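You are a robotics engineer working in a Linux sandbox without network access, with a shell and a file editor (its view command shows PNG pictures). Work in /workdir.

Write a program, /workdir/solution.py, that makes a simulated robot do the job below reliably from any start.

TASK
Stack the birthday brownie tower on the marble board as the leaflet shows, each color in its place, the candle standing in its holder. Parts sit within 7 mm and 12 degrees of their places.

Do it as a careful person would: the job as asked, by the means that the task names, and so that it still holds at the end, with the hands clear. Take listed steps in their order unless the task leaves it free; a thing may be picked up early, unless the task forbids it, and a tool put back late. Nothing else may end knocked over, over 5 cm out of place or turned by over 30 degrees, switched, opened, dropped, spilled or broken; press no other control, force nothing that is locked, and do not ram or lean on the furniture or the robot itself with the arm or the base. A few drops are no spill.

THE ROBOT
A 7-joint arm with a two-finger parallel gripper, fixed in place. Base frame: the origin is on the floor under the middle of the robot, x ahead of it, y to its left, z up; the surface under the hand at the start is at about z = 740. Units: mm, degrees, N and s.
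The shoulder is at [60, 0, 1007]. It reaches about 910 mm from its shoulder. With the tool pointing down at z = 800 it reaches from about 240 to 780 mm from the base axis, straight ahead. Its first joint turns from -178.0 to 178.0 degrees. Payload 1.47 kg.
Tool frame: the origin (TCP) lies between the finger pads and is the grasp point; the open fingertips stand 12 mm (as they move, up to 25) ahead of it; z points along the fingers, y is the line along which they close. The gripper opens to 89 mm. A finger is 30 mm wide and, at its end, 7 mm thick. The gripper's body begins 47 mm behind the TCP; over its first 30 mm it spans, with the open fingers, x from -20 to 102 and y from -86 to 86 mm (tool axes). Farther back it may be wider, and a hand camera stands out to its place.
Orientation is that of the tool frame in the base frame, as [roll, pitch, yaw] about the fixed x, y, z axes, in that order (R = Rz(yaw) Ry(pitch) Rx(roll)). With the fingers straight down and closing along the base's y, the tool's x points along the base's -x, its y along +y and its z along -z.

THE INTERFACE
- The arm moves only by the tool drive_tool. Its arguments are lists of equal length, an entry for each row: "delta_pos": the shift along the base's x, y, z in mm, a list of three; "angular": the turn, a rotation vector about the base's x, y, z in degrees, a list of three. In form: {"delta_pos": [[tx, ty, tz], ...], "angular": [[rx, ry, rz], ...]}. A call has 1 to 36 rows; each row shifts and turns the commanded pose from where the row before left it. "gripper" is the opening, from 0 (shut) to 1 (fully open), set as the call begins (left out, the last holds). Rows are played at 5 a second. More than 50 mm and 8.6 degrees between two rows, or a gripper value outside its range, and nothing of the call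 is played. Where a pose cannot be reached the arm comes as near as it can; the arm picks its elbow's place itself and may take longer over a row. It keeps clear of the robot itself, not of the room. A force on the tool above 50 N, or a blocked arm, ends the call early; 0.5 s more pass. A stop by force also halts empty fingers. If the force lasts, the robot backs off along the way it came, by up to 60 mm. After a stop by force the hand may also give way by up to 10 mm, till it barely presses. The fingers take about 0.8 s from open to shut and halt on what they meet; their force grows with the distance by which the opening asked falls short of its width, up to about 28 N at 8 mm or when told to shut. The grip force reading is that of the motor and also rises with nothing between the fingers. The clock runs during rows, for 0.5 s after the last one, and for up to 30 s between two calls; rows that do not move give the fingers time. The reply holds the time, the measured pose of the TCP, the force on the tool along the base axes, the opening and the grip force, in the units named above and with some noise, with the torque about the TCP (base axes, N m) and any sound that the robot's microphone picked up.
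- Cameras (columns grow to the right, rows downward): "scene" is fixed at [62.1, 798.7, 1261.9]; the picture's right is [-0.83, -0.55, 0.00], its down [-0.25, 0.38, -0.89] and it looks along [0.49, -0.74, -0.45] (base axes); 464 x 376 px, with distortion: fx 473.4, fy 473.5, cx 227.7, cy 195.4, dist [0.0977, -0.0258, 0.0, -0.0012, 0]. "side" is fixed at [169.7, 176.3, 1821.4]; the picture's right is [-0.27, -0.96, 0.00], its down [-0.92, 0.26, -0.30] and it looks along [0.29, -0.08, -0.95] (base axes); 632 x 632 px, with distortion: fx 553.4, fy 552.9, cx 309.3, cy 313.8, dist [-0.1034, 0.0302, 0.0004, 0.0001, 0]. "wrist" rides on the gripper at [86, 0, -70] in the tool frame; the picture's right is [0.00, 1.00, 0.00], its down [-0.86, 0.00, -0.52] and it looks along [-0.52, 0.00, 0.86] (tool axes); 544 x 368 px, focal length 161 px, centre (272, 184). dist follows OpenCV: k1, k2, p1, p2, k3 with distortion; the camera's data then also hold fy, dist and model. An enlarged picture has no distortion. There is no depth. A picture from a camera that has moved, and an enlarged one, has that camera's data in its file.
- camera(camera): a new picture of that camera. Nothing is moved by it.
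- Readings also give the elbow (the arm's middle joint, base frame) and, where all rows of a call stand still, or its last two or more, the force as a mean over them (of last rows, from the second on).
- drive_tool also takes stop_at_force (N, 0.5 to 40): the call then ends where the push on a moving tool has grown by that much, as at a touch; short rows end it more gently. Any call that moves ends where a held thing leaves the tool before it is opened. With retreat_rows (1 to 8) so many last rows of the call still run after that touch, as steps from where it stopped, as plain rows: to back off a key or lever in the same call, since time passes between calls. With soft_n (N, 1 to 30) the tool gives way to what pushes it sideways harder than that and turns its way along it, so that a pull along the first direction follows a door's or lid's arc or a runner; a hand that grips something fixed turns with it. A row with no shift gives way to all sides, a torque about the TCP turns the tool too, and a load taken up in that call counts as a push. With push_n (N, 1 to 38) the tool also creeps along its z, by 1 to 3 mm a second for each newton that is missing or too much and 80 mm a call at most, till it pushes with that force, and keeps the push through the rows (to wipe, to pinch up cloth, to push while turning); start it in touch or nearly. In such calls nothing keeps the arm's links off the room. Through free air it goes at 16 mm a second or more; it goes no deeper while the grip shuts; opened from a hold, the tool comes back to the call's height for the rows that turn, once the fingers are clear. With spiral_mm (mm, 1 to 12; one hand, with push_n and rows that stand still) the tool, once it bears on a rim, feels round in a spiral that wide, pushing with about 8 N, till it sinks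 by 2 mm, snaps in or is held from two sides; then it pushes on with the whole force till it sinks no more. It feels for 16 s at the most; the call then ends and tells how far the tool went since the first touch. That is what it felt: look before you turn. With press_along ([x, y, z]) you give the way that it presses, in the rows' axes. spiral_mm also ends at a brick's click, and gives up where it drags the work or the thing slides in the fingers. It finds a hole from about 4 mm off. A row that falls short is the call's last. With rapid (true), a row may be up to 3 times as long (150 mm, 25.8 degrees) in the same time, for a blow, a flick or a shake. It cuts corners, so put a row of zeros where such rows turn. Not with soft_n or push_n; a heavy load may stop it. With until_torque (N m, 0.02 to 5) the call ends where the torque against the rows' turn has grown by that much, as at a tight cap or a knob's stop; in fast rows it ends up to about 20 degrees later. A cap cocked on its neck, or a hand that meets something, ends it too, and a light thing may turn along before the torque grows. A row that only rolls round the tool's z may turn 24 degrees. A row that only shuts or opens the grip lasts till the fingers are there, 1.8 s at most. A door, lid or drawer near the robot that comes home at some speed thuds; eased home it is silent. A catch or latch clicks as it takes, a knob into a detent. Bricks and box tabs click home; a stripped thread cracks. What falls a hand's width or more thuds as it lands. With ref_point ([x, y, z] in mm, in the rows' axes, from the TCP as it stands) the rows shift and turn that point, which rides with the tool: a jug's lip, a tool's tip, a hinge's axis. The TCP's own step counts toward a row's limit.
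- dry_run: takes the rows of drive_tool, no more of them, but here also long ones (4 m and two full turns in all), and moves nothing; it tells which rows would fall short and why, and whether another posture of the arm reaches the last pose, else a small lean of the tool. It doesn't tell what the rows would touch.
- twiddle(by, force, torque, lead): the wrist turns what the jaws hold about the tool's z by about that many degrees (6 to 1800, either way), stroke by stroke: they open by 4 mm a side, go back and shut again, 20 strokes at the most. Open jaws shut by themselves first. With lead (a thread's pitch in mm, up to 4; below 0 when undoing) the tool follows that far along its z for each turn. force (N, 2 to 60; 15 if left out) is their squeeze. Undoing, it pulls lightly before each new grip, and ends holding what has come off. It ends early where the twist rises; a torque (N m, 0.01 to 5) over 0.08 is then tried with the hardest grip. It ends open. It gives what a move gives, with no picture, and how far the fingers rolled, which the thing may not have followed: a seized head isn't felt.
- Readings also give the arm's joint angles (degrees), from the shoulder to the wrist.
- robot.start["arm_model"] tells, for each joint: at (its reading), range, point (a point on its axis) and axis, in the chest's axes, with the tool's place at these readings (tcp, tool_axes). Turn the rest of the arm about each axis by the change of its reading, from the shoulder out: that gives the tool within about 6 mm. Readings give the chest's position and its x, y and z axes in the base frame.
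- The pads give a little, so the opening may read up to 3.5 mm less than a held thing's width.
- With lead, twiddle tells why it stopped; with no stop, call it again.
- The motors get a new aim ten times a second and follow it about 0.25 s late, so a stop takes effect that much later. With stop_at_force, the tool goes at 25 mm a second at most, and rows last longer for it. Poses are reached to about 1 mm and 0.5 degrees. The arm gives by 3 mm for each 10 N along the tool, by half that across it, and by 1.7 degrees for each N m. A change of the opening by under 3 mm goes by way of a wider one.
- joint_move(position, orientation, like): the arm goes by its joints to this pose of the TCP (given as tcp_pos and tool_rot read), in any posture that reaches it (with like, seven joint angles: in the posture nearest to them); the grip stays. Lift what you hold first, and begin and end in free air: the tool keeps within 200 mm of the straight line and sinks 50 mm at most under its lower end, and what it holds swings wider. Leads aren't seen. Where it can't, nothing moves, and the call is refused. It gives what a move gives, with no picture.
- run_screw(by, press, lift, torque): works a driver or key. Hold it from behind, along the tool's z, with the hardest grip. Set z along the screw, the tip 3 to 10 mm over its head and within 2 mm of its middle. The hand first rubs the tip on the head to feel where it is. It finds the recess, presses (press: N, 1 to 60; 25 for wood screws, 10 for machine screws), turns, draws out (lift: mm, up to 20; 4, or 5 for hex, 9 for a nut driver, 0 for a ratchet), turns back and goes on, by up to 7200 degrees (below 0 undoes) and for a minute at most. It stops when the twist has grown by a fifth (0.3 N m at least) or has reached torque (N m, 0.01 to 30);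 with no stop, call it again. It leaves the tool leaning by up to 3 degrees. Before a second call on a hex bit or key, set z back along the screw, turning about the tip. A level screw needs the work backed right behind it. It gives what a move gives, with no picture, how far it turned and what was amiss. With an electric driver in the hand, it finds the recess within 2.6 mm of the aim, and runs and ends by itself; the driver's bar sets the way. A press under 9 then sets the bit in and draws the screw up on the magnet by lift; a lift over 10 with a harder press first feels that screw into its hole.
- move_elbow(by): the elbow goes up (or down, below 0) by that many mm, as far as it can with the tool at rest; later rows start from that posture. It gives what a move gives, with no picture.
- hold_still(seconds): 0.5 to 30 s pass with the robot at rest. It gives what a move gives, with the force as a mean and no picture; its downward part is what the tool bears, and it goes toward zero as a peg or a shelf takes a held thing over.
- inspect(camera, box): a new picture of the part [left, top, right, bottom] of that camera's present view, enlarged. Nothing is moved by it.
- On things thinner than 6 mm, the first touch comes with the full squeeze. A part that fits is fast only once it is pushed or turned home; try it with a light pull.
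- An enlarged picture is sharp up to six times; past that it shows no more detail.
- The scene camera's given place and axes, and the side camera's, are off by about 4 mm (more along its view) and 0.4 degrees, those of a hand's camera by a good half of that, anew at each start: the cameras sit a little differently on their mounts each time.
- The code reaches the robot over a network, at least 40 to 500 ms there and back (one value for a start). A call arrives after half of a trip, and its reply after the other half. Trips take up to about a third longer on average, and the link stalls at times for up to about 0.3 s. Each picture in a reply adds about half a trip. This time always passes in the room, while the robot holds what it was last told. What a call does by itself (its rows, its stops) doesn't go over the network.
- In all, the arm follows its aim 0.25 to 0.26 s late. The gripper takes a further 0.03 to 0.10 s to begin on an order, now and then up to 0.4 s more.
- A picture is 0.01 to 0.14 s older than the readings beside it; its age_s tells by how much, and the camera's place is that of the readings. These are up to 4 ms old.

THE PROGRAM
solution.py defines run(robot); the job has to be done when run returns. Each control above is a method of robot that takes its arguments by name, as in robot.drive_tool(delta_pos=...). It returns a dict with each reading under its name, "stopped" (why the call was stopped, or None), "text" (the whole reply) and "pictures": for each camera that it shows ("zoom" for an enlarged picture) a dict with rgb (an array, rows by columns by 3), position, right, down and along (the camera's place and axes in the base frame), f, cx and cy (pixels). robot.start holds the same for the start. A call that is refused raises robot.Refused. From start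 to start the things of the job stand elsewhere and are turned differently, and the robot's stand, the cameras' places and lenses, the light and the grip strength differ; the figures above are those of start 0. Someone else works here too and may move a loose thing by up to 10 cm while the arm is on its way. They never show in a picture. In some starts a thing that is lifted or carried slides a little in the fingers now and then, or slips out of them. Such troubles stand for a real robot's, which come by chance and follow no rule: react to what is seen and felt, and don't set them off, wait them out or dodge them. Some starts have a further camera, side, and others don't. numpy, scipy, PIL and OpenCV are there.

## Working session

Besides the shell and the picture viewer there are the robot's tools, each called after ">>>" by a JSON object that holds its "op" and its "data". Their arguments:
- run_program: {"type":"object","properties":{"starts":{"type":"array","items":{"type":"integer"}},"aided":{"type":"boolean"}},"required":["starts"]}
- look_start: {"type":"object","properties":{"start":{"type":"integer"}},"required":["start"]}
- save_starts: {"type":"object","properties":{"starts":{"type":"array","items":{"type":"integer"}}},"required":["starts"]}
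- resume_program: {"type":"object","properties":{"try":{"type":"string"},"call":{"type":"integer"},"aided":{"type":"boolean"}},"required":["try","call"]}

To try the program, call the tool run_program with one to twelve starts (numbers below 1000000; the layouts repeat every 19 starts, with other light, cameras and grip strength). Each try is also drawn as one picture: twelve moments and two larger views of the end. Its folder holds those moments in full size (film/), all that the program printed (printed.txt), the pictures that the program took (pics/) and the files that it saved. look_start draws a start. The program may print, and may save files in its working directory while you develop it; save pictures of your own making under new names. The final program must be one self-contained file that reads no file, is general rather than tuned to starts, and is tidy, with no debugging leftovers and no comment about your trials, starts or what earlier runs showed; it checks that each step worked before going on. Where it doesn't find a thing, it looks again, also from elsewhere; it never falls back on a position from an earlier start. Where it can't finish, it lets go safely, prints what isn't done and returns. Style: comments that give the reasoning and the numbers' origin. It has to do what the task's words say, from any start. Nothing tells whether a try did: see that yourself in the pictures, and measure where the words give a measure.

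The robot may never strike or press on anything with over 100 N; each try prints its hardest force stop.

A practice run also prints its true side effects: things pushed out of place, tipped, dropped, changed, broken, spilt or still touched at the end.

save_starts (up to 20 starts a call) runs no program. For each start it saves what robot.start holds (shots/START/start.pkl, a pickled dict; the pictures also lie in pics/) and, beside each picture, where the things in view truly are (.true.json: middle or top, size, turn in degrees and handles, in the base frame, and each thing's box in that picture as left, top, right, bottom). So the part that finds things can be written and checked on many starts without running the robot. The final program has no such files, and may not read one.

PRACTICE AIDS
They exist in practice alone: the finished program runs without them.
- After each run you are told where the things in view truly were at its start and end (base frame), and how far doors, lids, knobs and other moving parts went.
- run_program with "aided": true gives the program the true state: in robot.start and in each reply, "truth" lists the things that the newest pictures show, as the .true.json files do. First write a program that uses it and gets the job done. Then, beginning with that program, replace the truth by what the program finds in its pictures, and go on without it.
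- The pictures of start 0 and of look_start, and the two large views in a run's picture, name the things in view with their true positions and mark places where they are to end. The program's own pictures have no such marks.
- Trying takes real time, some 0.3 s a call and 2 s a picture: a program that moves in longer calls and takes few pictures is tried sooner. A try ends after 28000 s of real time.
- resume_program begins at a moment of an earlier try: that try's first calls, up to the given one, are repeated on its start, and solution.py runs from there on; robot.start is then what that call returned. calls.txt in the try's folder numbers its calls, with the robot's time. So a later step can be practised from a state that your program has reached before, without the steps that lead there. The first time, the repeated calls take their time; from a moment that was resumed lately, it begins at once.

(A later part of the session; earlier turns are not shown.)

```bash
cd /workdir && ls && wc -l src/*.py && cat dev/build.sh
```

```text
__pycache__
dev
ends
pics
runs
sheet.py
shots
solution.py
src
start0
  232 src/a_shapes.py
  313 src/b_sight.py
  132 src/c_arm.py
  819 src/d_job.py
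 1496 total
#!/bin/bash
cd /workdir; cat src/a_shapes.py src/b_sight.py src/c_arm.py src/d_job.py > dev/prog.py
if [ "$1" = final ]; then cp dev/prog.py solution.py; else cat dev/prog.py dev/debug.py $1 > solution.py; fi
python3 -m py_compile solution.py
```

```bash
cd /workdir && cat src/d_job.py
```

```text
# ---------------------------------------------------------------- the job

# A way to take or set down a thing: the pose, the pose to come down from, the fingers' opening.
Option = collections.namedtuple("Option", "cost pose above opening body")


class Job:
    """The model of the table, and the steps that change it."""
    DEEP = 14.0                 # the fingers reach halfway down a square, for a firm hold,
    SHALLOW = 6.5               # or, in a narrow gap, use only their thin last 7.5 mm
    PATIENCE = 12               # so many mishaps, and it gives up
    CEILING = 1130.0            # at this height the hand clears everything, the leaflet too
    TILTS = (-30, 40)           # beyond these, the camera or the wrist comes too near the table

    def __init__(self, robot):
        self.arm = Arm(robot)
        self.table = 740.0      # as the robot's description gives it, till it is measured
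        self.board = None
        self.things = []        # all that has been found, but for the load
        self.load = None        # what the hand holds, in the tool's frame
        self.bare = []          # places on the bare table, where a thing can be set aside
        self.taken = None       # the option by which the load was taken
        self.failed = []        # the poses of grasps that failed
        self.trued = [0] * len(PLAN)    # how often each place's square has been set right

    def others(self, *bodies):
        return [thing for thing in self.things if thing not in bodies]

    def all_of(self, kind):
        return [thing for thing in self.things if thing.kind == kind]

    def floor_at(self, point, body=None):
        """Level of the highest flat thing under this point."""
        flat = [thing for thing in self.others(body) if abs(thing.axes[2, 2]) > 0.98 and thing.kind != "candle"]
        return max([self.table] + [thing.top for thing in flat if thing.centre[2] < point[2]
                                   and all(abs((point - thing.centre) @ thing.axes)[:2] < thing.half[:2])])

    def on_board(self, body):
        return all(abs((body.centre - self.board.centre) @ self.board.axes)[:2] < self.board.half[:2] + 10)

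    def uppermost(self, body):
        """The body, or else what has to be taken off it first."""
        for other in self.others(body):
            if (other.kind in SQUARES + PINS and other.centre[2] > body.centre[2] + 10
                    and gap([other.box], [body.moved(Z * 6).box]) < -3):
                return self.uppermost(other)
        return body

    # ------------------------------------------------------------ getting about

    def carried(self, pose=None):
        """The load in the room, with the hand at that pose or where it is now."""
        position, axes = (self.arm.position, self.arm.axes) if pose is None else (pose[:3], attitude(*pose[3:]))
        return Body(self.load.kind, position + axes @ self.load.centre, axes @ self.load.axes)

    def clearance(self, pose, opening, aim_at=None):
        """Room round the hand and its load. With a body to take or set down, that doesn't count."""
        ours = sum(hand_boxes(pose[:3], attitude(*pose[3:]), opening), [])
        if self.load and aim_at is None:
            ours.append(self.carried(pose).box)
        # The table and all that is beneath the body count as 4 mm lower: the fingertips may go right down to them.
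        table = (np.array([700, 0, self.table - 104]), np.eye(3), np.array([500, 900, 100]))
        beneath = aim_at.centre[2] if aim_at else -np.inf
        return gap(ours, [table] + [(thing.centre - Z * 4 * (thing.top < beneath), thing.axes, thing.half)
                                    for thing in self.others(aim_at)])

    def route(self, pose, opening):
        """Up, across and down, no higher than it takes to pass everything by 14 mm, which is as
        far as a load can slide in the fingers. At a pinch 4 mm will do."""
        start = self.arm.aim
        count = int(max(apart(start, pose) / 25, abs(pose - start)[3:].max() / 10)) + 2
        for room, level in itertools.product((14, 4), np.arange(min(start[2], pose[2]), self.CEILING, 8)):
            ends = [raised(end, max(0, level - end[2])) for end in (start, pose)]
            if all(self.clearance(point, opening) > room for point in np.linspace(*ends, count)):
                return ends + [pose]
        return None

    def travel(self, pose, opening=Arm.OPEN, rest=2):
        """Goes to a pose. Empty fingers take this opening on the way."""
        way = self.route(pose, self.arm.width if self.load else opening)
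        if way is None:
            raise Mishap("no clear way for the hand")
        self.arm.move(*way, opening=None if self.load else opening, rest=rest)

    def go_home(self):
        try:
            self.travel(self.arm.HOME)
        except Mishap:
            # A joint is at its end. The joint move sinks by 50 mm at most, so from this height it is safe.
            if self.arm.position[2] < self.table + 200:
                raise
        self.arm.unfold()

    def unwind(self):
        if self.arm.wound:
            self.go_home()

    def cheapest(self, options, wanted):
        """The cheapest option that is clear and within reach. Less room than wanted (mm) and a
        stretched arm add to the cost."""
        queue = sorted((option.cost, order, False, option) for order, option in enumerate(options))
        too_far = set()
        while queue:
            cost, order, weighed, option = heapq.heappop(queue)
            stance = (id(option.body), *np.round(option.pose[3:]))
            if stance in too_far:
                continue
            if not weighed:
                room = self.clearance(option.pose, option.opening, option.body)
                if room > 0.5:
                    cost += 6 * max(0, wanted - room) + 60 * self.arm.stretched(option.above)
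                    heapq.heappush(queue, (cost, order, True, option))
                continue
            way = self.route(option.above, option.opening)
            if way and self.arm.can_reach(way + [option.pose]):
                return option
            too_far.add(stance)
        return None

    # ------------------------------------------------------------ finding things

    def look(self, point, radius):
        """A view of the room from the wrist; what the load hides counts as unseen."""
        view = self.arm.look(point, radius)
        if self.load:
            view.hand += [points for _, points in self.carried().parts()]
        return view

    def overview(self, x, y, yaw=0, radius=265):
        """A picture from 350 mm above this place; at a tilt of 31 the camera looks straight down."""
        below = np.array([x, y, self.table])
        self.unwind()
        self.travel(self.arm.facing(below, yaw, 31, 350, ahead=0))
        return self.look(below + heading(yaw) * 110, radius)

    def spot_board(self):
        """The empty board, and a view of it from the scene camera. That view has a vote on
        where it is, since glare can turn the table white in the wrist camera's."""
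        for x, y in ((560, 0), (520, 200), (520, -200)):
            above, side = self.overview(x, y, radius=400), self.arm.look(np.array([x, y, self.table]), 400, "scene")
            board = fit([find_board([above, side], self.table)], [above], [], SLIDE + SPIN)
            if board.match > 0.5:
                return board, side
        raise Mishap("the board is not to be seen")

    def follow_board(self, views):
        """After a move of the board: it was turned by the least that fits, and what stood on it went along."""
        riders = [thing for thing in self.things if thing.kind in SQUARES + PINS and self.on_board(thing)]
        board = fit([find_board(views, self.table)], views, self.others(self.board, *riders), SLIDE + SPIN)
        pivot, spin = self.board.centre, Z * wrap(board.yaw - self.board.yaw, 90)
        for thing in [self.board] + riders:
            thing.become(thing.moved(board.centre + turn(spin) @ (thing.centre - pivot) - thing.centre, spin))
        if not self.board_stays(views):
            raise Mishap("the board is not to be seen")

    def calibrate(self):
        """The wrist camera sits up to 4 mm and half a degree from its given place. Views of the
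        empty board's outlines from five sides give its true place, and the board's with it."""
        arm, shots = self.arm, []
        self.board, side = self.spot_board()
        self.things = [self.board]
        for yaw, tilt in ((-80, 30), (-60, 0), (0, 10), (60, 0), (80, 30)):
            self.travel(arm.facing(self.board.along(9), yaw, tilt, 240, ahead=12))
            view = arm.look(self.board.along(9), 115)
            shots.append((view, arm.position, arm.axes, *find_marks(view, self.board)))
        marks, across = grid_marks()

        def corrected(change):
            return arm.lens + change[:3], arm.sight @ turn(change[3:6]), self.board.moved(change[6:9], Z * change[9])

        def misses(change):
            lens, sight, board = corrected(change)
            errors = []
            for view, position, axes, found, pixels in shots:
                view.position, view.axes = position + axes @ lens, sight @ axes.T
                spots = (view.cast(pixels, board.top) - board.centre) @ board.axes
                errors.append(((spots - marks[found]) * across[found]).sum(axis=1))
            return np.concatenate(errors)

        if np.median([len(pixels) for *_, pixels in shots]) < len(marks) / 3:
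            raise Mishap("the board's outlines are not where the board was")
        best = least_squares(misses, np.zeros(10), loss="soft_l1", f_scale=0.2)
        if np.percentile(abs(best.fun), 85) > 0.5:
            raise Mishap("the views of the board disagree")
        arm.lens, arm.sight, board = corrected(best.x)
        self.board.become(board)
        self.table = board.bottom
        # The exposure varies, and the paper's colour is truest where it is least bright.
        arm.white = {"wrist": min((paper_colour(view, board) for view, *_ in shots), key=sum),
                     "scene": paper_colour(side, board)}

    def find_leaflet(self, views):
        """The leaflet is in the hand's way and has pictures of squares, so its place matters."""
        lean = turn(Y * 30)
        guesses = [Body("leaflet", [self.board.centre[0] + x, y, self.table] + lean @ [80, 0, 148.5], lean)
                   for y in (100, -100, 300) for x in (160, 260)]
        return fit(guesses, views, [self.board], np.array(SLIDE + SPIN) * [6, 6, 1, 1, 1, 1], margin=250)

    def attitudes(self, kind, point, anyhow):
        """First guesses at how a thing of this kind stands there, or with anyhow, lies there."""
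        if kind == "stand":
            return [Body(kind, [*point[:2], self.table + 11], turn(Z * yaw)) for yaw in range(0, 180, 30)]
        if kind in PINS:
            floor = self.floor_at(point + Z * 8)
            guesses = [Body(kind, [*point[:2], floor + (0 if kind == "holder" else 14)], floor=floor)]
            # A fallen holder rests on its flange and one end, or stands on its head.
            leans = {"holder": (55, 110, 180), "candle": (90,)}[kind]
            poses = [turn(Z * yaw) @ turn(Y * lean) for lean in leans for yaw in range(0, 360, 45)]
        else:
            guesses = [Body(kind, point, turn(Z * yaw)) for yaw in (0, 30, 60)]
            poses = [turn(Z * yaw) @ turn(Y * 90) for yaw in range(0, 360 if kind == "iced" else 180, 45)]
            poses += [turn(Z * yaw) @ turn(Y * 180) for yaw in (0, 45) if kind == "iced"]
        return guesses + [Body(kind, point, axes) for axes in poses if anyhow]

    def search(self, kind, views, least):
        """The best fit for one more thing of this kind among the patches that nothing explains, if
        it is at least that good. Half an outline would fit many things, so it counts for less."""
        colours = {colour for colour, _ in KINDS[kind][1]}
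        size = {"holder": 12, "candle": 3, "stand": 60}.get(kind, 30)
        levels = self.table + (np.arange(4, 150, 8) if kind in PINS else np.arange(16, 110, 14))
        best = None
        for point in itertools.islice(peaks(views, colours, self.things, size, levels), 8):
            if kind in PINS:
                # They are too small to judge from so high up, and nothing else has their colours.
                return Body(kind, point)
            if kind in SQUARES:
                # Height is told poorly from here, so it is taken from what lies beneath; trays are 4 mm thick.
                point[2] = max(self.floor_at(point), self.table + 4) + HIGH / 2
            for anyhow in (False, True)[:1 if kind == "stand" else 2]:
                body = fit(self.attitudes(kind, point, anyhow), views, self.things, SLIDE + SPIN, margin=40)
                quality = body.match * min(1, body.seen / 0.8)
                # At first all lies as it was laid out. What turns up later may have tumbled.
                body.sure = kind == "stand" or (quality > 0.8 and not anyhow and not self.bare)
                if quality > 0.83:
                    return body
                if quality > least:
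                    best, least = body, quality
        return best

    def find_bare(self, views):
        """The places within easy reach that have only table for 50 mm around."""
        patch = level_grid(range(-50, 51, 10), range(-50, 51, 10), 0)
        spots = level_grid(range(380, 720, 30), range(-420, 421, 30), self.table).reshape(-1, 3)
        votes = [view.evidence("table", []) for view in views]
        return [Body("fudge", spot + Z * HIGH / 2, self.board.axes) for spot in spots if np.hypot(*spot[:2]) < 720
                and np.max([view.sample(vote, spot + patch) for view, vote in zip(views, votes)], axis=0).mean() > 0.9]

    def survey(self):
        """Looks over the whole table: keeps what is still in its place and searches for the rest."""
        views = [self.overview(*place)
                 for place in ((450, -250, -60), (560, -260), (560, 0), (560, 260), (450, 250, 60))]
        if not self.board_stays(views):
            self.follow_board(views)
        for leaflet in self.all_of("leaflet"):
            self.things.remove(leaflet)
        self.things.append(self.find_leaflet(views))
        # The tower's squares hide one another, so they are judged in close views only.
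        for thing in self.others(self.board, *self.all_of("leaflet"), *self.built()):
            if not (thing.sure and self.refit(thing, views, noise=6)):
                self.things.remove(thing)
        # Clear finds come first, so that the wooden stand isn't taken for a blondie. Where something
        # is still missing after that, there are further views from the far side.
        for least, places in ((0.8, []), (0.4, [(680, 250), (680, -250)])):
            views += [self.overview(*place) for place in places]
            for kind in self.missing():
                body = self.search(kind, views, 0.6 if kind == "stand" else least)
< truncated lines 267-533 >
...------------------------- the squares

    def slot(self, index):
        """The square at this place of the plan, as it should stand."""
        kind, forward, left, layer = PLAN[index]
        offset = [forward * PITCH, left * PITCH, HIGH * (layer + 0.5)]
        return Body(kind, self.board.mouth + self.board.axes @ offset, self.board.axes)

    def occupant(self, slot):
        """The square that stands in this slot, near enough to be trued up there, or None."""
        for thing in self.all_of(slot.kind):
            near = apart(thing.centre, slot.centre) < 14 and abs(thing.top - slot.top) < 6
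            if near and thing.sure and thing.lean < 6:
                return thing
        return None

    def built(self):
        return [square for square in (self.occupant(self.slot(index)) for index in range(len(PLAN))) if square]

    @staticmethod
    def misfit(square, slot):
        """How far a square is off, as a share of the 7 mm and 12 degrees allowed."""
        return max(apart(square.centre, slot.centre) / 7, abs(wrap(square.yaw - slot.yaw, 90)) / 12)

    def placing(self, goal, height, tilt):
        """The best option for setting the load down at the goal, or None. A finger's rib is 14 mm
        thick and the gaps are 15 mm, so with a neighbour on both of its axes the square is set
        down 3 mm away from one of them, which leaves the fingers room to open."""
        if gap([goal.moved(Z * 4).box], [thing.box for thing in self.things]) < 1:
            return None
        options = []
        for quarter, aside in itertools.product(range(-2, 3), (0, 3, -3, 4.5, -4.5)):
            yaw = wrap(goal.yaw, 90) + 90 * quarter
            place = goal.moved(heading(yaw + 90) * aside)
            pose = self.holding_at(place.centre, 0, yaw, tilt)
            cost = 20 * abs(aside) + abs(yaw - self.arm.aim[3]) / 10 + abs(yaw) * (0.05 + abs(tilt) / 50)
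            if abs(yaw) < 150:
                options.append(Option(cost, pose, raised(pose, height), SIDE + 5, place))
        return self.cheapest(options, 12)

    def lower(self, height):
        """Lowers the load by about this much, till it rests. The last 11 mm, by which it may have
        slid in the fingers, go at 10 mm a second."""
        arm = self.arm
        goal = raised(arm.aim, -height)
        arm.move(raised(goal, min(11, height)), raised(goal, -8), step=[5, 2], feel=2.5, rest=0)
        if arm.position[2] > goal[2] + 11:
            arm.move(raised(arm.aim, 15))
            raise Mishap(f"the {self.load.kind} met something above its place")

    def set_down(self, option):
        """Carries the load over its place, checks it and the board there, and sets it down."""
        arm, centre, (yaw, tilt) = self.arm, option.body.centre, option.pose[3:]
        height = option.above[2] - option.pose[2]
        self.travel(option.above)
        if height > HIGH:
            view = arm.look(self.carried().centre, 110)
            load = self.measure_load(view, noise=4)
            if self.on_board(load) and not self.board_stays([view], load):
                raise Mishap("the board is no longer where it was")
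            height -= 7
            arm.move(self.holding_at(centre + Z * height, 0, yaw, tilt), step=3)
        self.line_up(centre + Z * height, 0, 1.0)
        self.lower(height)
        body = self.let_go(option.opening)
        if body.kind in SQUARES and body.lean < 15:
            body.become(Body(body.kind, [*body.centre[:2], centre[2]], turn(Z * yaw)))
            body.sure = self.refit(body, [arm.look(body.centre, 55)])
        if not body.sure:
            self.examine(body)

    def park(self):
        """Sets the load down on a roomy bare place, turned as far towards upright as the hand can tilt
        and a pin can rest. A thing that then still leans on its edge settles on the nearest side."""
        tilt = upright_tilt(self.load)
        tilt = np.clip(tilt - np.copysign(REST.get(self.load.kind, 0), tilt), *self.TILTS)
        hanging = self.carried(np.r_[0, 0, 0, 0, tilt])
        tips = [attitude(0, tilt) @ [x, 0, fingertip(self.arm.width)] for x in (-15, 15)]
        height = hanging.centre[2] - np.vstack([hanging.points, *tips])[:, 2].min()
        boxes = [thing.box for thing in self.things]

        def drawback(spot):
            astray = max(0, abs(np.hypot(*spot.centre[:2]) - 560) - 60)     # in this ring the hand can lean any way
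            return astray + apart(spot.centre, self.board.centre) / 3 - min(gap([spot.box], boxes), 100)

        for spot in sorted(self.bare, key=drawback)[:12]:
            option = self.placing(spot.moved(Z * (height - HIGH / 2)), 35, tilt)
            if option:
                return self.set_down(option)
        raise Mishap("no free place to set the load down")

    def fill(self, index):
        """Brings a square to this place of the plan, or trues up the one that is there."""
        slot = self.slot(index)
        square = self.occupant(slot)
        height = HIGH + 12
        if square and not self.load:
            self.trued[index] += 1
            self.fetch([square], shallow=True)
            height = 4
        elif not self.load:
            loose = [thing for thing in self.others(*self.built()) if thing.kind in SQUARES]
            # A square that has come to lie on the board has to go first, whatever its colour.
            choices = list(filter(self.on_board, loose)) or [thing for thing in loose if thing.kind == slot.kind]
            if not choices:
                raise Mishap(f"no {slot.kind} square is to be seen")
            self.fetch(choices)
        # A square that needs the hand to lean far is set down elsewhere first, to be taken anew.
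        tilt = upright_tilt(self.load)
        ready = self.load.kind == slot.kind and abs(tilt) < 20 and self.carried(np.r_[0, 0, 0, 0, tilt]).lean < 5
        option = ready and self.placing(slot, height, tilt)
        if option:
            self.set_down(option)
        else:
            self.park()

    def check_tower(self):
        """Looks straight down on the tower, since setting one thing down may nudge another. 25 degrees
        above the picture's middle, even a square in the hand hides none of it."""
        self.unwind()
        self.travel(self.arm.facing(self.board.along(9 + HIGH), 0, 5, 250, ahead=25))
        view = self.look(self.board.along(9 + HIGH), 125)
        for square in self.built():
            if not self.refit(square, [view], noise=0.5):
                square.sure = False
                raise Mishap(f"a {square.kind} square of the tower is out of place")

    # ------------------------------------------------------------ holder and candle

    def socket(self, kind):
        """What a pin goes into."""
        return self.all_of("iced" if kind == "holder" else "holder")[0]

    def planted(self, pin):
        """Whether the pin stands upright with its foot at the bottom of its hole."""
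        socket = self.socket(pin.kind)
        seat = socket.mouth - Z * SINK[pin.kind]
        foot = pin.along(-pin.half[2])
        return pin.sure and pin.lean < 10 and apart(foot, seat) < 4 and abs(foot[2] - seat[2]) < 4

    def plant(self, kind):
        """Sets the holder's peg in the iced square, or the candle in the holder."""
        arm, socket = self.arm, self.socket(kind)
        if not self.load:
            if not self.all_of(kind):
                raise Mishap(f"the {kind} is not to be seen")
            self.fetch(self.all_of(kind))
        option = self.load.kind == kind and self.planting(socket)
        if not option:
            return self.park()
        yaw, foot = option.pose[3], -self.load.half[2]
        # After two misses, the aim is varied by about the play between pin and hole.
        for nudge in [(0, 0), (0, 0), (0.7, 0), (-0.7, 0), (0, 0.7), (0, -0.7), (0.8, 0.8), (-0.8, -0.8)]:
            # From 25 mm short of it, at a tilt of up to 30, the fingers don't hide the hole, which a miss may shift.
            tilt = min(upright_tilt(self.load), 30)
            self.travel(self.holding_at(socket.mouth + Z * 14 - heading(yaw) * 25, foot, yaw, tilt))
            self.find_hole(socket)
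            self.measure_pin(socket)
            mouth = socket.mouth + [*nudge, 0]
            arm.move(self.holding_at(mouth + Z * 9, foot, yaw, upright_tilt(self.load)), step=10)
            self.measure_pin(socket)
            self.line_up(mouth + Z * 3, foot, 0.45)
            # 6 N let the pin's bevel guide it in, and are still gentle on the cake.
            arm.move(raised(arm.aim, -SINK[kind] - 8), step=1, feel=6, rest=0)
            sunk = mouth[2] - self.carried().along(foot)[2]
            if sunk > SINK[kind] / 2:
                return self.examine(self.let_go(arm.width + 10))
            arm.move(raised(arm.aim, sunk + 14), step=5, rest=0)
        raise Mishap(f"the {kind} does not go into the {socket.kind}")

    def planting(self, socket):
        """The best option for putting the load into the socket, or None. With the line of closing
        towards the scene camera, that camera sees just the shifts and turns that the pads leave free."""
        sideways = bearing(socket.centre - self.arm.robot.start["pictures"]["scene"]["position"]) + 90
        seat, options = socket.mouth - Z * SINK[self.load.kind], []
        for half_turn, off in itertools.product((0, 180), (0, 20, -20, 40, -40)):
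            yaw = wrap(sideways + half_turn + off)
            pose = self.holding_at(seat, -self.load.half[2], yaw, upright_tilt(self.load))
            options.append(Option(abs(off) + abs(yaw) / 2, pose, raised(pose, 30), self.arm.width + 10, socket))
        return self.cheapest(options, 3) if plantable(self.load) else None

    def find_hole(self, socket):
        """Brings the socket's place up to date: by its outline, then more finely by its dark hole."""
        view = self.look(socket.mouth, 32)
        if not self.refit(socket, [view], noise=0.1):
            socket.sure = False
            raise Mishap(f"the {socket.kind} is no longer where it was")
        hole = fit([Body("hole", socket.mouth)], [view], [], SLIDE, margin=6)
        if hole.match > 0.7:
            socket.centre = socket.centre + hole.centre - socket.mouth

    def measure_pin(self, socket):
        """The wrist camera looks along a held pin, so the scene camera measures it better. That
        camera's place is known only to a few mm, so its view is first shifted till it shows the
        socket where the wrist camera found it."""
        side = self.arm.look((self.carried().centre + socket.centre) / 2, 65, "scene")
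        shifts = [np.r_[axis * 4, 0, 0, 0] for axis in side.axes[:2]]
        around = [socket.moved(side.axes[:2].T @ shift) for shift in itertools.product((10, -10), repeat=2)]
        for guesses in ([socket] + around, [socket]):       # roughly, then finely
            found = fit(guesses, [side], self.others(socket), shifts, margin=30)
            side.position = side.position - (found.centre - socket.centre)
        if found.match < 0.6 or self.measure_load(side).match < 0.5:
            if self.measure_load(self.arm.look(self.carried().centre, 35)).match < 0.5:
                raise Mishap(f"the {self.load.kind} can't be made out in the hand")

    # ------------------------------------------------------------ the whole

    def undone(self):
        """What is not yet as the leaflet shows it, in the leaflet's order: (name, stage, step)."""
        steps = []
        for index, (kind, forward, left, layer) in enumerate(PLAN):
            square = self.board and self.occupant(self.slot(index))
            # While a square is free to be trued up, 0.7 of what is allowed leaves 2 mm for the measurement's error.
            free = square and self.uppermost(square) is square and self.trued[index] < 3
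            if not square or self.misfit(square, self.slot(index)) > (0.7 if free else 1.0):
                name = f"{kind} square at ({forward}, {left}) of layer {layer + 1}"
                steps.append((name, layer, partial(self.fill, index)))
        for stage, kind in enumerate(PINS, 3):
            if steps or not any(self.planted(pin) for pin in self.all_of(kind)):
                steps.append((kind, stage, partial(self.plant, kind)))
        return steps

    def withdraw(self):
        """After a mishap: finds out whether the load is still held, and rises clear."""
        arm = self.arm
        arm.take_aim(arm.aim[3])
        if self.load and not self.holds(self.load.kind):
            self.load = None
        with suppress(Mishap):      # a stretched arm may not get all the way up
            arm.move(raised(arm.aim, 40), step=20)
        self.go_home()

    def work(self):
        """Does the first step that isn't done, again and again. The tower is looked over between
        its stages, and the whole table after each mishap."""
        calibrated = surveyed = False
        checked = mishaps = 0
        for _ in range(70):     # 14 squares, 2 pins and 5 checks take 21 rounds; the others are for repairs
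            try:
                if not surveyed:
                    if mishaps:
                        self.withdraw()
                    else:
                        self.arm.unfold()
                    if not calibrated:
                        self.calibrate()
                        calibrated = True
                    self.survey()
                    surveyed = True
                _, stage, step = (self.undone() + [("", 5, None)])[0]
                if stage != checked and self.built():
                    self.check_tower()
                    checked = stage
                elif step:
                    step()
                else:
                    return
            except Exception as mishap:     # a refused call or an unusable picture calls for a new look too
                print(f"Looking again ({type(mishap).__name__}): {mishap}")
                mishaps += 1
                if mishaps > self.PATIENCE:
                    return
                surveyed, checked = False, None

    def put_back(self):
        """Sets the load down where it was taken."""
        self.travel(self.taken.above)
        self.arm.move(raised(self.taken.pose, -5), step=3, feel=3)
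        self.let_go(self.taken.opening)

    def retire(self):
        """Sets down what the hand may still hold, and takes the hand out of the way."""
        for release in (self.park, self.put_back, self.park):
            with suppress(Mishap, self.arm.robot.Refused):
                self.withdraw()
            with suppress(Mishap, self.arm.robot.Refused):
                if not self.load:
                    return
                release()


def run(robot):
    job = Job(robot)
    job.work()
    job.retire()
    left = [name for name, *_ in job.undone()]
    print("Not done: " + "; ".join(left) if left else "The tower stands, with holder and candle.")
```

```bash
cd /workdir && sed -n 262,540p src/d_job.py
```

```text
        # is still missing after that, there are further views from the far side.
        for least, places in ((0.8, []), (0.4, [(680, 250), (680, -250)])):
            views += [self.overview(*place) for place in places]
            for kind in self.missing():
                body = self.search(kind, views, 0.6 if kind == "stand" else least)
                if body:
                    self.things.append(body)
            if not self.missing():
                break
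        self.bare = self.bare or self.find_bare(views)
        for thing in self.others():
            if thing.kind in SQUARES + PINS and self.on_board(thing) and not thing.sure:
                self.examine(thing)

    def missing(self):
        """The kinds of the kit's things that are neither found nor held."""
        kit = [*PINS, *(kind for kind, *_ in PLAN), "stand"]
        for thing in self.things + [self.load] * bool(self.load):
            if thing.kind in kit:
                kit.remove(thing.kind)
        return kit

    def board_stays(self, views, *before):
        """Shadows on the board shift this fit by up to 6 mm, so only twice that counts as a move. They
        also lower the match, most of all when little of the board shows between the squares."""
        board = fit([self.board], views, self.others(self.board) + list(before), SLIDE + SPIN)
        near = apart(board.centre, self.board.centre) < 12 and abs(board.yaw - self.board.yaw) < 6
        return board.seen < 0.05 or (near and board.match > (0.6 if board.seen > 0.3 else 0.5))

    def refit(self, body, views, noise=0.0, rise=False):
        """Whether the body is still about where it was. Its place is brought up to date, unless
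        the change is no more than the noise of these views (mm)."""
        found = fit([body], views, self.others(body), SLIDE + SPIN + (RISE if rise else []))
        if found.seen < 0.2:
            return noise > 0
        least = 0.75 if body.kind in PLAIN else 0.65 if body.kind == "iced" else 0.5    # icing may merge with glare
        if found.match < least or np.linalg.norm(found.centre - body.centre) > 12:
            return False
        if max(apart(found.centre, body.centre), abs(wrap(found.yaw - body.yaw)) / 2) >= noise:
            body.become(found)
        return True

    def examine(self, body):
        """Slanted close views from three sides tell how a thing lies. The camera looks back at
        a near thing, and out at a far one."""
        views = []
        poses = [self.arm.facing(body.centre, bearing(body.centre) + yaw, tilt, 190, ahead)
                 for yaw, tilt, ahead in ((-75, -15, 8), (0, 0, 8), (75, -15, 8), (-50, 20, 38), (50, 20, 38),
                                          (0, 20, 38), (-25, 30, 32), (25, 30, 32))]
        self.unwind()
        for pose in sorted(poses, key=self.arm.stretched):
            if len(views) < 3 and self.cheapest([Option(0, pose, pose, self.arm.OPEN, None)], 0):
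                self.travel(pose)
                views.append(self.look(body.centre, 60))
        if len(views) < 2:
            raise Mishap(f"no close view of the {body.kind}")
        self.things.remove(body)
        freedoms = SLIDE + RISE + TIP + SPIN
        found = fit(self.attitudes(body.kind, body.centre, False), views, self.things, freedoms, margin=25)
        # From above, a holder on its head looks much like an upright one, but its flange is off the floor.
        seated = body.kind == "holder" and abs(found.centre[2] - found.floor) < 3
        if found.match < (0.8 if seated else 0.92) or found.lean > 10:
            fallen = fit(self.attitudes(body.kind, found.centre, True), views, self.things, freedoms, margin=45)
            if fallen.match > found.match + (0.02 if found.lean < 10 else -0.02):
                found = fallen
        # A plain square has the same outline upside down, and the candle nearly so. Crust and wick
        # decide; where the crust can't be made out, it is where it was expected.
        expected = 2 * found.axes[:, 2] @ body.axes[:, 2]
        if (body.kind in PLAIN and crust_side(found, views, self.things) + expected < 0
                or body.kind == "candle" and found.lean > 30 and wick_side(found, views) < 0):
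            found.axes = found.axes * [1, -1, -1]
        if found.lean < 6:
            # So small a lean is within the fit's error: the thing stands upright.
            found.axes = turn(Z * found.yaw)
            found = fit([found], views, self.things, SLIDE + RISE + SPIN)
        if found.match < (0.8 if body.kind in PLAIN else 0.6):
            raise Mishap(f"the {body.kind} is not where it seemed to be")
        body.become(found)
        body.sure = True
        self.things.append(body)

    # ------------------------------------------------------------ taking hold

    @staticmethod
    def grip_pose(point, depth, yaw, tilt, width, slant=0.0):
        """The pose with the pads round this point and their leading corner a depth beyond it,
        straight down or at a slant. Tilted pads lead with one corner, so the point is taken
        nearer that corner."""
        side = 1 if tilt + slant >= 0 else -1
        lead = -Z * depth - heading(yaw) * side * 15 * (1 - abs(tilt + slant) / 45)
        corner = point + turn(heading(yaw + 90) * slant) @ lead
        return np.r_[corner - attitude(yaw, tilt) @ [-15 * side, 0, fingertip(width)], yaw, tilt]

    def stances(self, body):
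        """Yields (cost, yaw, tilt, slant) for the ways to take a body so that a turn about the line
        of closing, by its slant, will stand it upright. Pins are best taken at a tilt of 25: the
        wrist camera then looks past the fingers straight down, and the arm reaches 100 mm further."""
        pin, up = body.kind in PINS, body.axes[:, 2]
        if pin:
            yaws = range(-90, 91, 15) if up[2] > 0.95 else [bearing(up), bearing(-up)]
        else:
            levelest = min(abs(body.axes[2, :2]))
            yaws = [bearing(np.cross(axis, Z) * sign) for axis in body.axes.T[:2] for sign in (1, -1)
                    if abs(axis[2]) < levelest + 0.15]
        best, tilts = (25, (25, 33, 41, 10, 0, -10, -20, -30)) if pin else (0, (0, 15, 30, -15, -30))
        for yaw, tilt in itertools.product(yaws, tilts):
            slant = np.degrees(np.arctan2(up @ heading(yaw), up[2]))
            upright = wrap(tilt + slant)
            awkward = abs(tilt - best) + 2 * abs(upright - best) + abs(upright - np.clip(upright, *self.TILTS))
            yield awkward, yaw, tilt, slant

    def square_grips(self, square, shallow):
        """Yields (cost, pose, opening). In a crowd the fingers open less, reach less deep, or take
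        the square off its middle."""
        reaches = [] if shallow else [(0, self.DEEP, 58), (8, self.DEEP, 52)]
        reaches += [(60, self.SHALLOW, 52), (70, self.SHALLOW, 48)]
        for cost, yaw, tilt, _ in self.stances(square):
            for (extra, depth, opening), aside in itertools.product(reaches, (0, 8, -8, 15, -15)):
                point = square.centre + Z * HIGH / 2 + heading(yaw) * aside
                pose = self.grip_pose(point, depth + abs(tilt) / 4, yaw, tilt, SIDE)
                yield cost + extra + 3 * abs(aside), pose, opening

    def pin_grips(self, pin):
        """Yields (cost, pose, opening). The holder is taken by its tube, just clear of the flange;
        the candle so high that the fingers will stay clear of the holder."""
        level, depth, width = (9.5, 6, 13) if pin.kind == "holder" else (6, 8, 7)
        for cost, yaw, tilt, slant in self.stances(pin):
            pose = self.grip_pose(pin.along(level), depth, yaw, tilt, width, slant)
            yield from ((cost, pose, 34), (cost + 15, pose, width + 9))

    def fallen_grips(self, pin):
        """Yields (cost, pose, opening) for a pin that has fallen over. The pads bite as far past the
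        holder's flange or the candle's axis as the floor allows: best across the pin, at a pinch askew."""
        level, width, widest = (1.25, 21, 90) if pin.kind == "holder" else (12, 7, 40)
        point, up, outward = pin.along(level), pin.axes[:, 2], bearing(pin.centre)
        offsets = pin.points - point
        for skew, tilt in itertools.product(range(0, 360, 20), (-30, -15, 0, 15, 30, 41)):
            yaw = outward + wrap(bearing(up) + skew - outward)
            axes = attitude(yaw, tilt)
            askew = abs(wrap(skew, 180)) * np.hypot(*up[:2])
            span = 2 * abs(offsets @ axes[:, 1]).max()
            upright = upright_tilt(pin.relative(point, axes))
            short = max(0, abs(upright - np.clip(upright, *self.TILTS)) - REST[pin.kind])   # of being laid to rest
            for aside, (room, most) in itertools.product((0, 5, -5, 10, -10, 13, -13), ((13, 5), (6, 2.5))):
                lower_corner = 15 * abs(axes[2, 0]) + aside * axes[2, 0]
                bite = min(most, (offsets[:, 2].min() + lower_corner + 0.3) / axes[2, 2])
                if bite > 1.8 and askew <= widest:
                    pose = np.r_[point - axes @ [aside, 0, fingertip(width) - bite], yaw, tilt]
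                    yield askew + 4 * short + 2 * abs(aside) - 10 * bite - 2 * room, pose, span + room

    def grasps(self, body, shallow):
        """Yields the options for taking a body."""
        if body.kind in SQUARES:
            grips = self.square_grips(body, shallow)
        else:
            grips = itertools.chain(self.pin_grips(body) if body.lean < 75 else (),
                                    self.fallen_grips(body) if body.lean > 30 else ())
        for cost, pose, opening in grips:
            # Little turning is better than much, and near things go before far ones.
            yaw = pose[3]
            cost += abs(yaw - bearing(body.centre)) / 8 + abs(yaw - self.arm.aim[3]) / 15 + 30 * (abs(yaw) > 135)
            cost += apart(body.centre, self.board.centre) / 30
            # A grasp that has failed gives way to others, and so does one that serves only to move a pin elsewhere.
            cost += 40 * sum(abs(pose - failed).max() < 12 for failed in self.failed)
            if body.kind in PINS and not plantable(body.relative(pose[:3], attitude(*pose[3:]))):
                cost += 150
            yield Option(cost, pose, self.hover(body, pose), opening, body)

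    def hover(self, body, pose):
        """The pose above a grasp at which the fingertips are well clear of the thing."""
        return raised(pose, body.top + 44 - pose[2])

    def best_grasp(self, bodies, shallow):
        option = self.cheapest([option for body in bodies for option in self.grasps(body, shallow)], 6)
        if option is None:
            raise Mishap(f"no room or reach to take the {bodies[0].kind}")
        return option

    def fetch(self, bodies, shallow=False):
        """Takes the handiest of these things, looking at it and its neighbours once more just before."""
        arm = self.arm
        bodies = list(dict.fromkeys(self.uppermost(body) for body in bodies))
        for body in [body for body in bodies if not body.sure]:
            self.examine(body)
        self.unwind()
        option = self.best_grasp(bodies, shallow)
        body = option.body
        self.failed.append(option.pose)     # till it has worked
        self.travel(option.above, option.opening)
        view = arm.look(body.centre, 50 if body.kind in PINS else 75)
        # The view of an upright hand is steep and near enough to tell a square's height too.
        if not self.refit(body, [view], rise=body.kind in SQUARES and not shallow and option.pose[4] == 0):
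            body.sure = False
            raise Mishap(f"the {body.kind} is no longer where it was")
        for other in self.others(body):
            loose = other.kind in SQUARES and apart(other.centre, self.board.centre) > 100
            if loose and apart(other.centre, body.centre) < 80:
                self.refit(other, [view], noise=1.5)
        self.failed.pop()
        _, pose, above, opening, _ = self.taken = self.best_grasp([body], shallow)
        self.failed.append(pose)
        self.travel(above, opening, rest=0)
        if arm.move(raised(pose, 4), pose, step=[5, 2], feel=3):
            if arm.position[2] > pose[2] + 3:
                body.sure = False
                raise Mishap(f"the fingers met something on their way down to the {body.kind}")
            arm.move(raised(arm.aim, 1))
        # Asking for 6 mm less than a square's width holds it without crushing it.
        arm.grip(0 if body.kind in PINS else SIDE - 6)
        if not self.holds(body.kind):
            body.sure = False
            width = arm.width
            arm.grip(opening)
            raise Mishap(f"the fingers closed to {width:.0f} mm on the {body.kind}")
        self.failed.pop()
        self.things.remove(body)
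        self.load = body.relative(arm.position, arm.axes)
        # The pads centre the thing and turn it square to themselves.
        self.load.centre[1] = 0
        if abs(self.load.axes[1, 2]) < ASKEW:
            self.load.axes = turn(Y * (180 - upright_tilt(self.load)))
        if body.kind in PINS:
            arm.move(raised(arm.aim, 24), step=6, rest=0)   # straight up, out of its hole

    def holds(self, kind):
        """Whether the opening fits the thing: a holder is 13 to 30 mm across, the candle 7, a square 42."""
        low, high = {"holder": (9, 32), "candle": (3.5, 9)}.get(kind, (38.5, 47))
        return low < self.arm.width < high

    def measure_load(self, view, noise=0.0):
        """Brings the load's place in the hand up to date. Between the pads it can only shift
        along them, most readily downwards, and turn about the line of closing."""
        arm = self.arm
        if not self.holds(self.load.kind):
            raise Mishap(f"the {self.load.kind} is no longer in the hand")
        ahead, across = heading(arm.aim[3]), arm.axes[:, 1]
        freedoms = [np.r_[ahead * 2, 0, 0, 0], np.r_[Z * -4, 0, 0, 0], np.r_[0, 0, 0, across * 4]]
        expected = self.carried()
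        found = fit([expected], [view], self.things, freedoms, margin=25, stiffness=0.004)
        # Nothing pushes a square up in the fingers, but glare behind its icing makes it seem nearer.
        risen = found.kind in SQUARES and found.centre[2] > expected.centre[2] + 4
        if found.match > 0.5 and not risen and np.linalg.norm(found.centre - expected.centre) > noise:
            self.load = found.relative(arm.position, arm.axes)
        return found

    def holding_at(self, point, level, yaw, tilt):
        """The pose that puts the point at this level on the load's axis at that place."""
        return np.r_[point - attitude(yaw, tilt) @ self.load.along(level), yaw, tilt]

    def line_up(self, point, level, within):
        """Brings the point at this level on the load's axis to that place; left to itself the arm
        ends up to 2.5 mm off. It heeds no change under 1 mm, so each correction goes by way of a
        pose 3 mm higher."""
        arm = self.arm
        for gain in (1, 0.8, 0.6, 0.5, 0.5, 0.5, 0.5, 0.5):
            error = point - self.carried().along(level)
            if np.hypot(*error[:2]) < within and abs(error[2]) < 2:
                return
            pose = arm.aim + np.r_[gain * error, 0, 0]
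            arm.move(raised(pose, 3), pose, step=3)

    def let_go(self, opening):
        """Opens, rises clear of the thing, and returns it as it now stands in the room."""
        arm = self.arm
        body = self.carried()
        arm.grip(opening)
        self.load = None
        self.things.append(body)
        arm.move(self.hover(body, arm.aim), step=15)
        return body

    # ------------------------------------------------------------ the squares

    def slot(self, index):
        """The square at this place of the plan, as it should stand."""
        kind, forward, left, layer = PLAN[index]
        offset = [forward * PITCH, left * PITCH, HIGH * (layer + 0.5)]
        return Body(kind, self.board.mouth + self.board.axes @ offset, self.board.axes)
```

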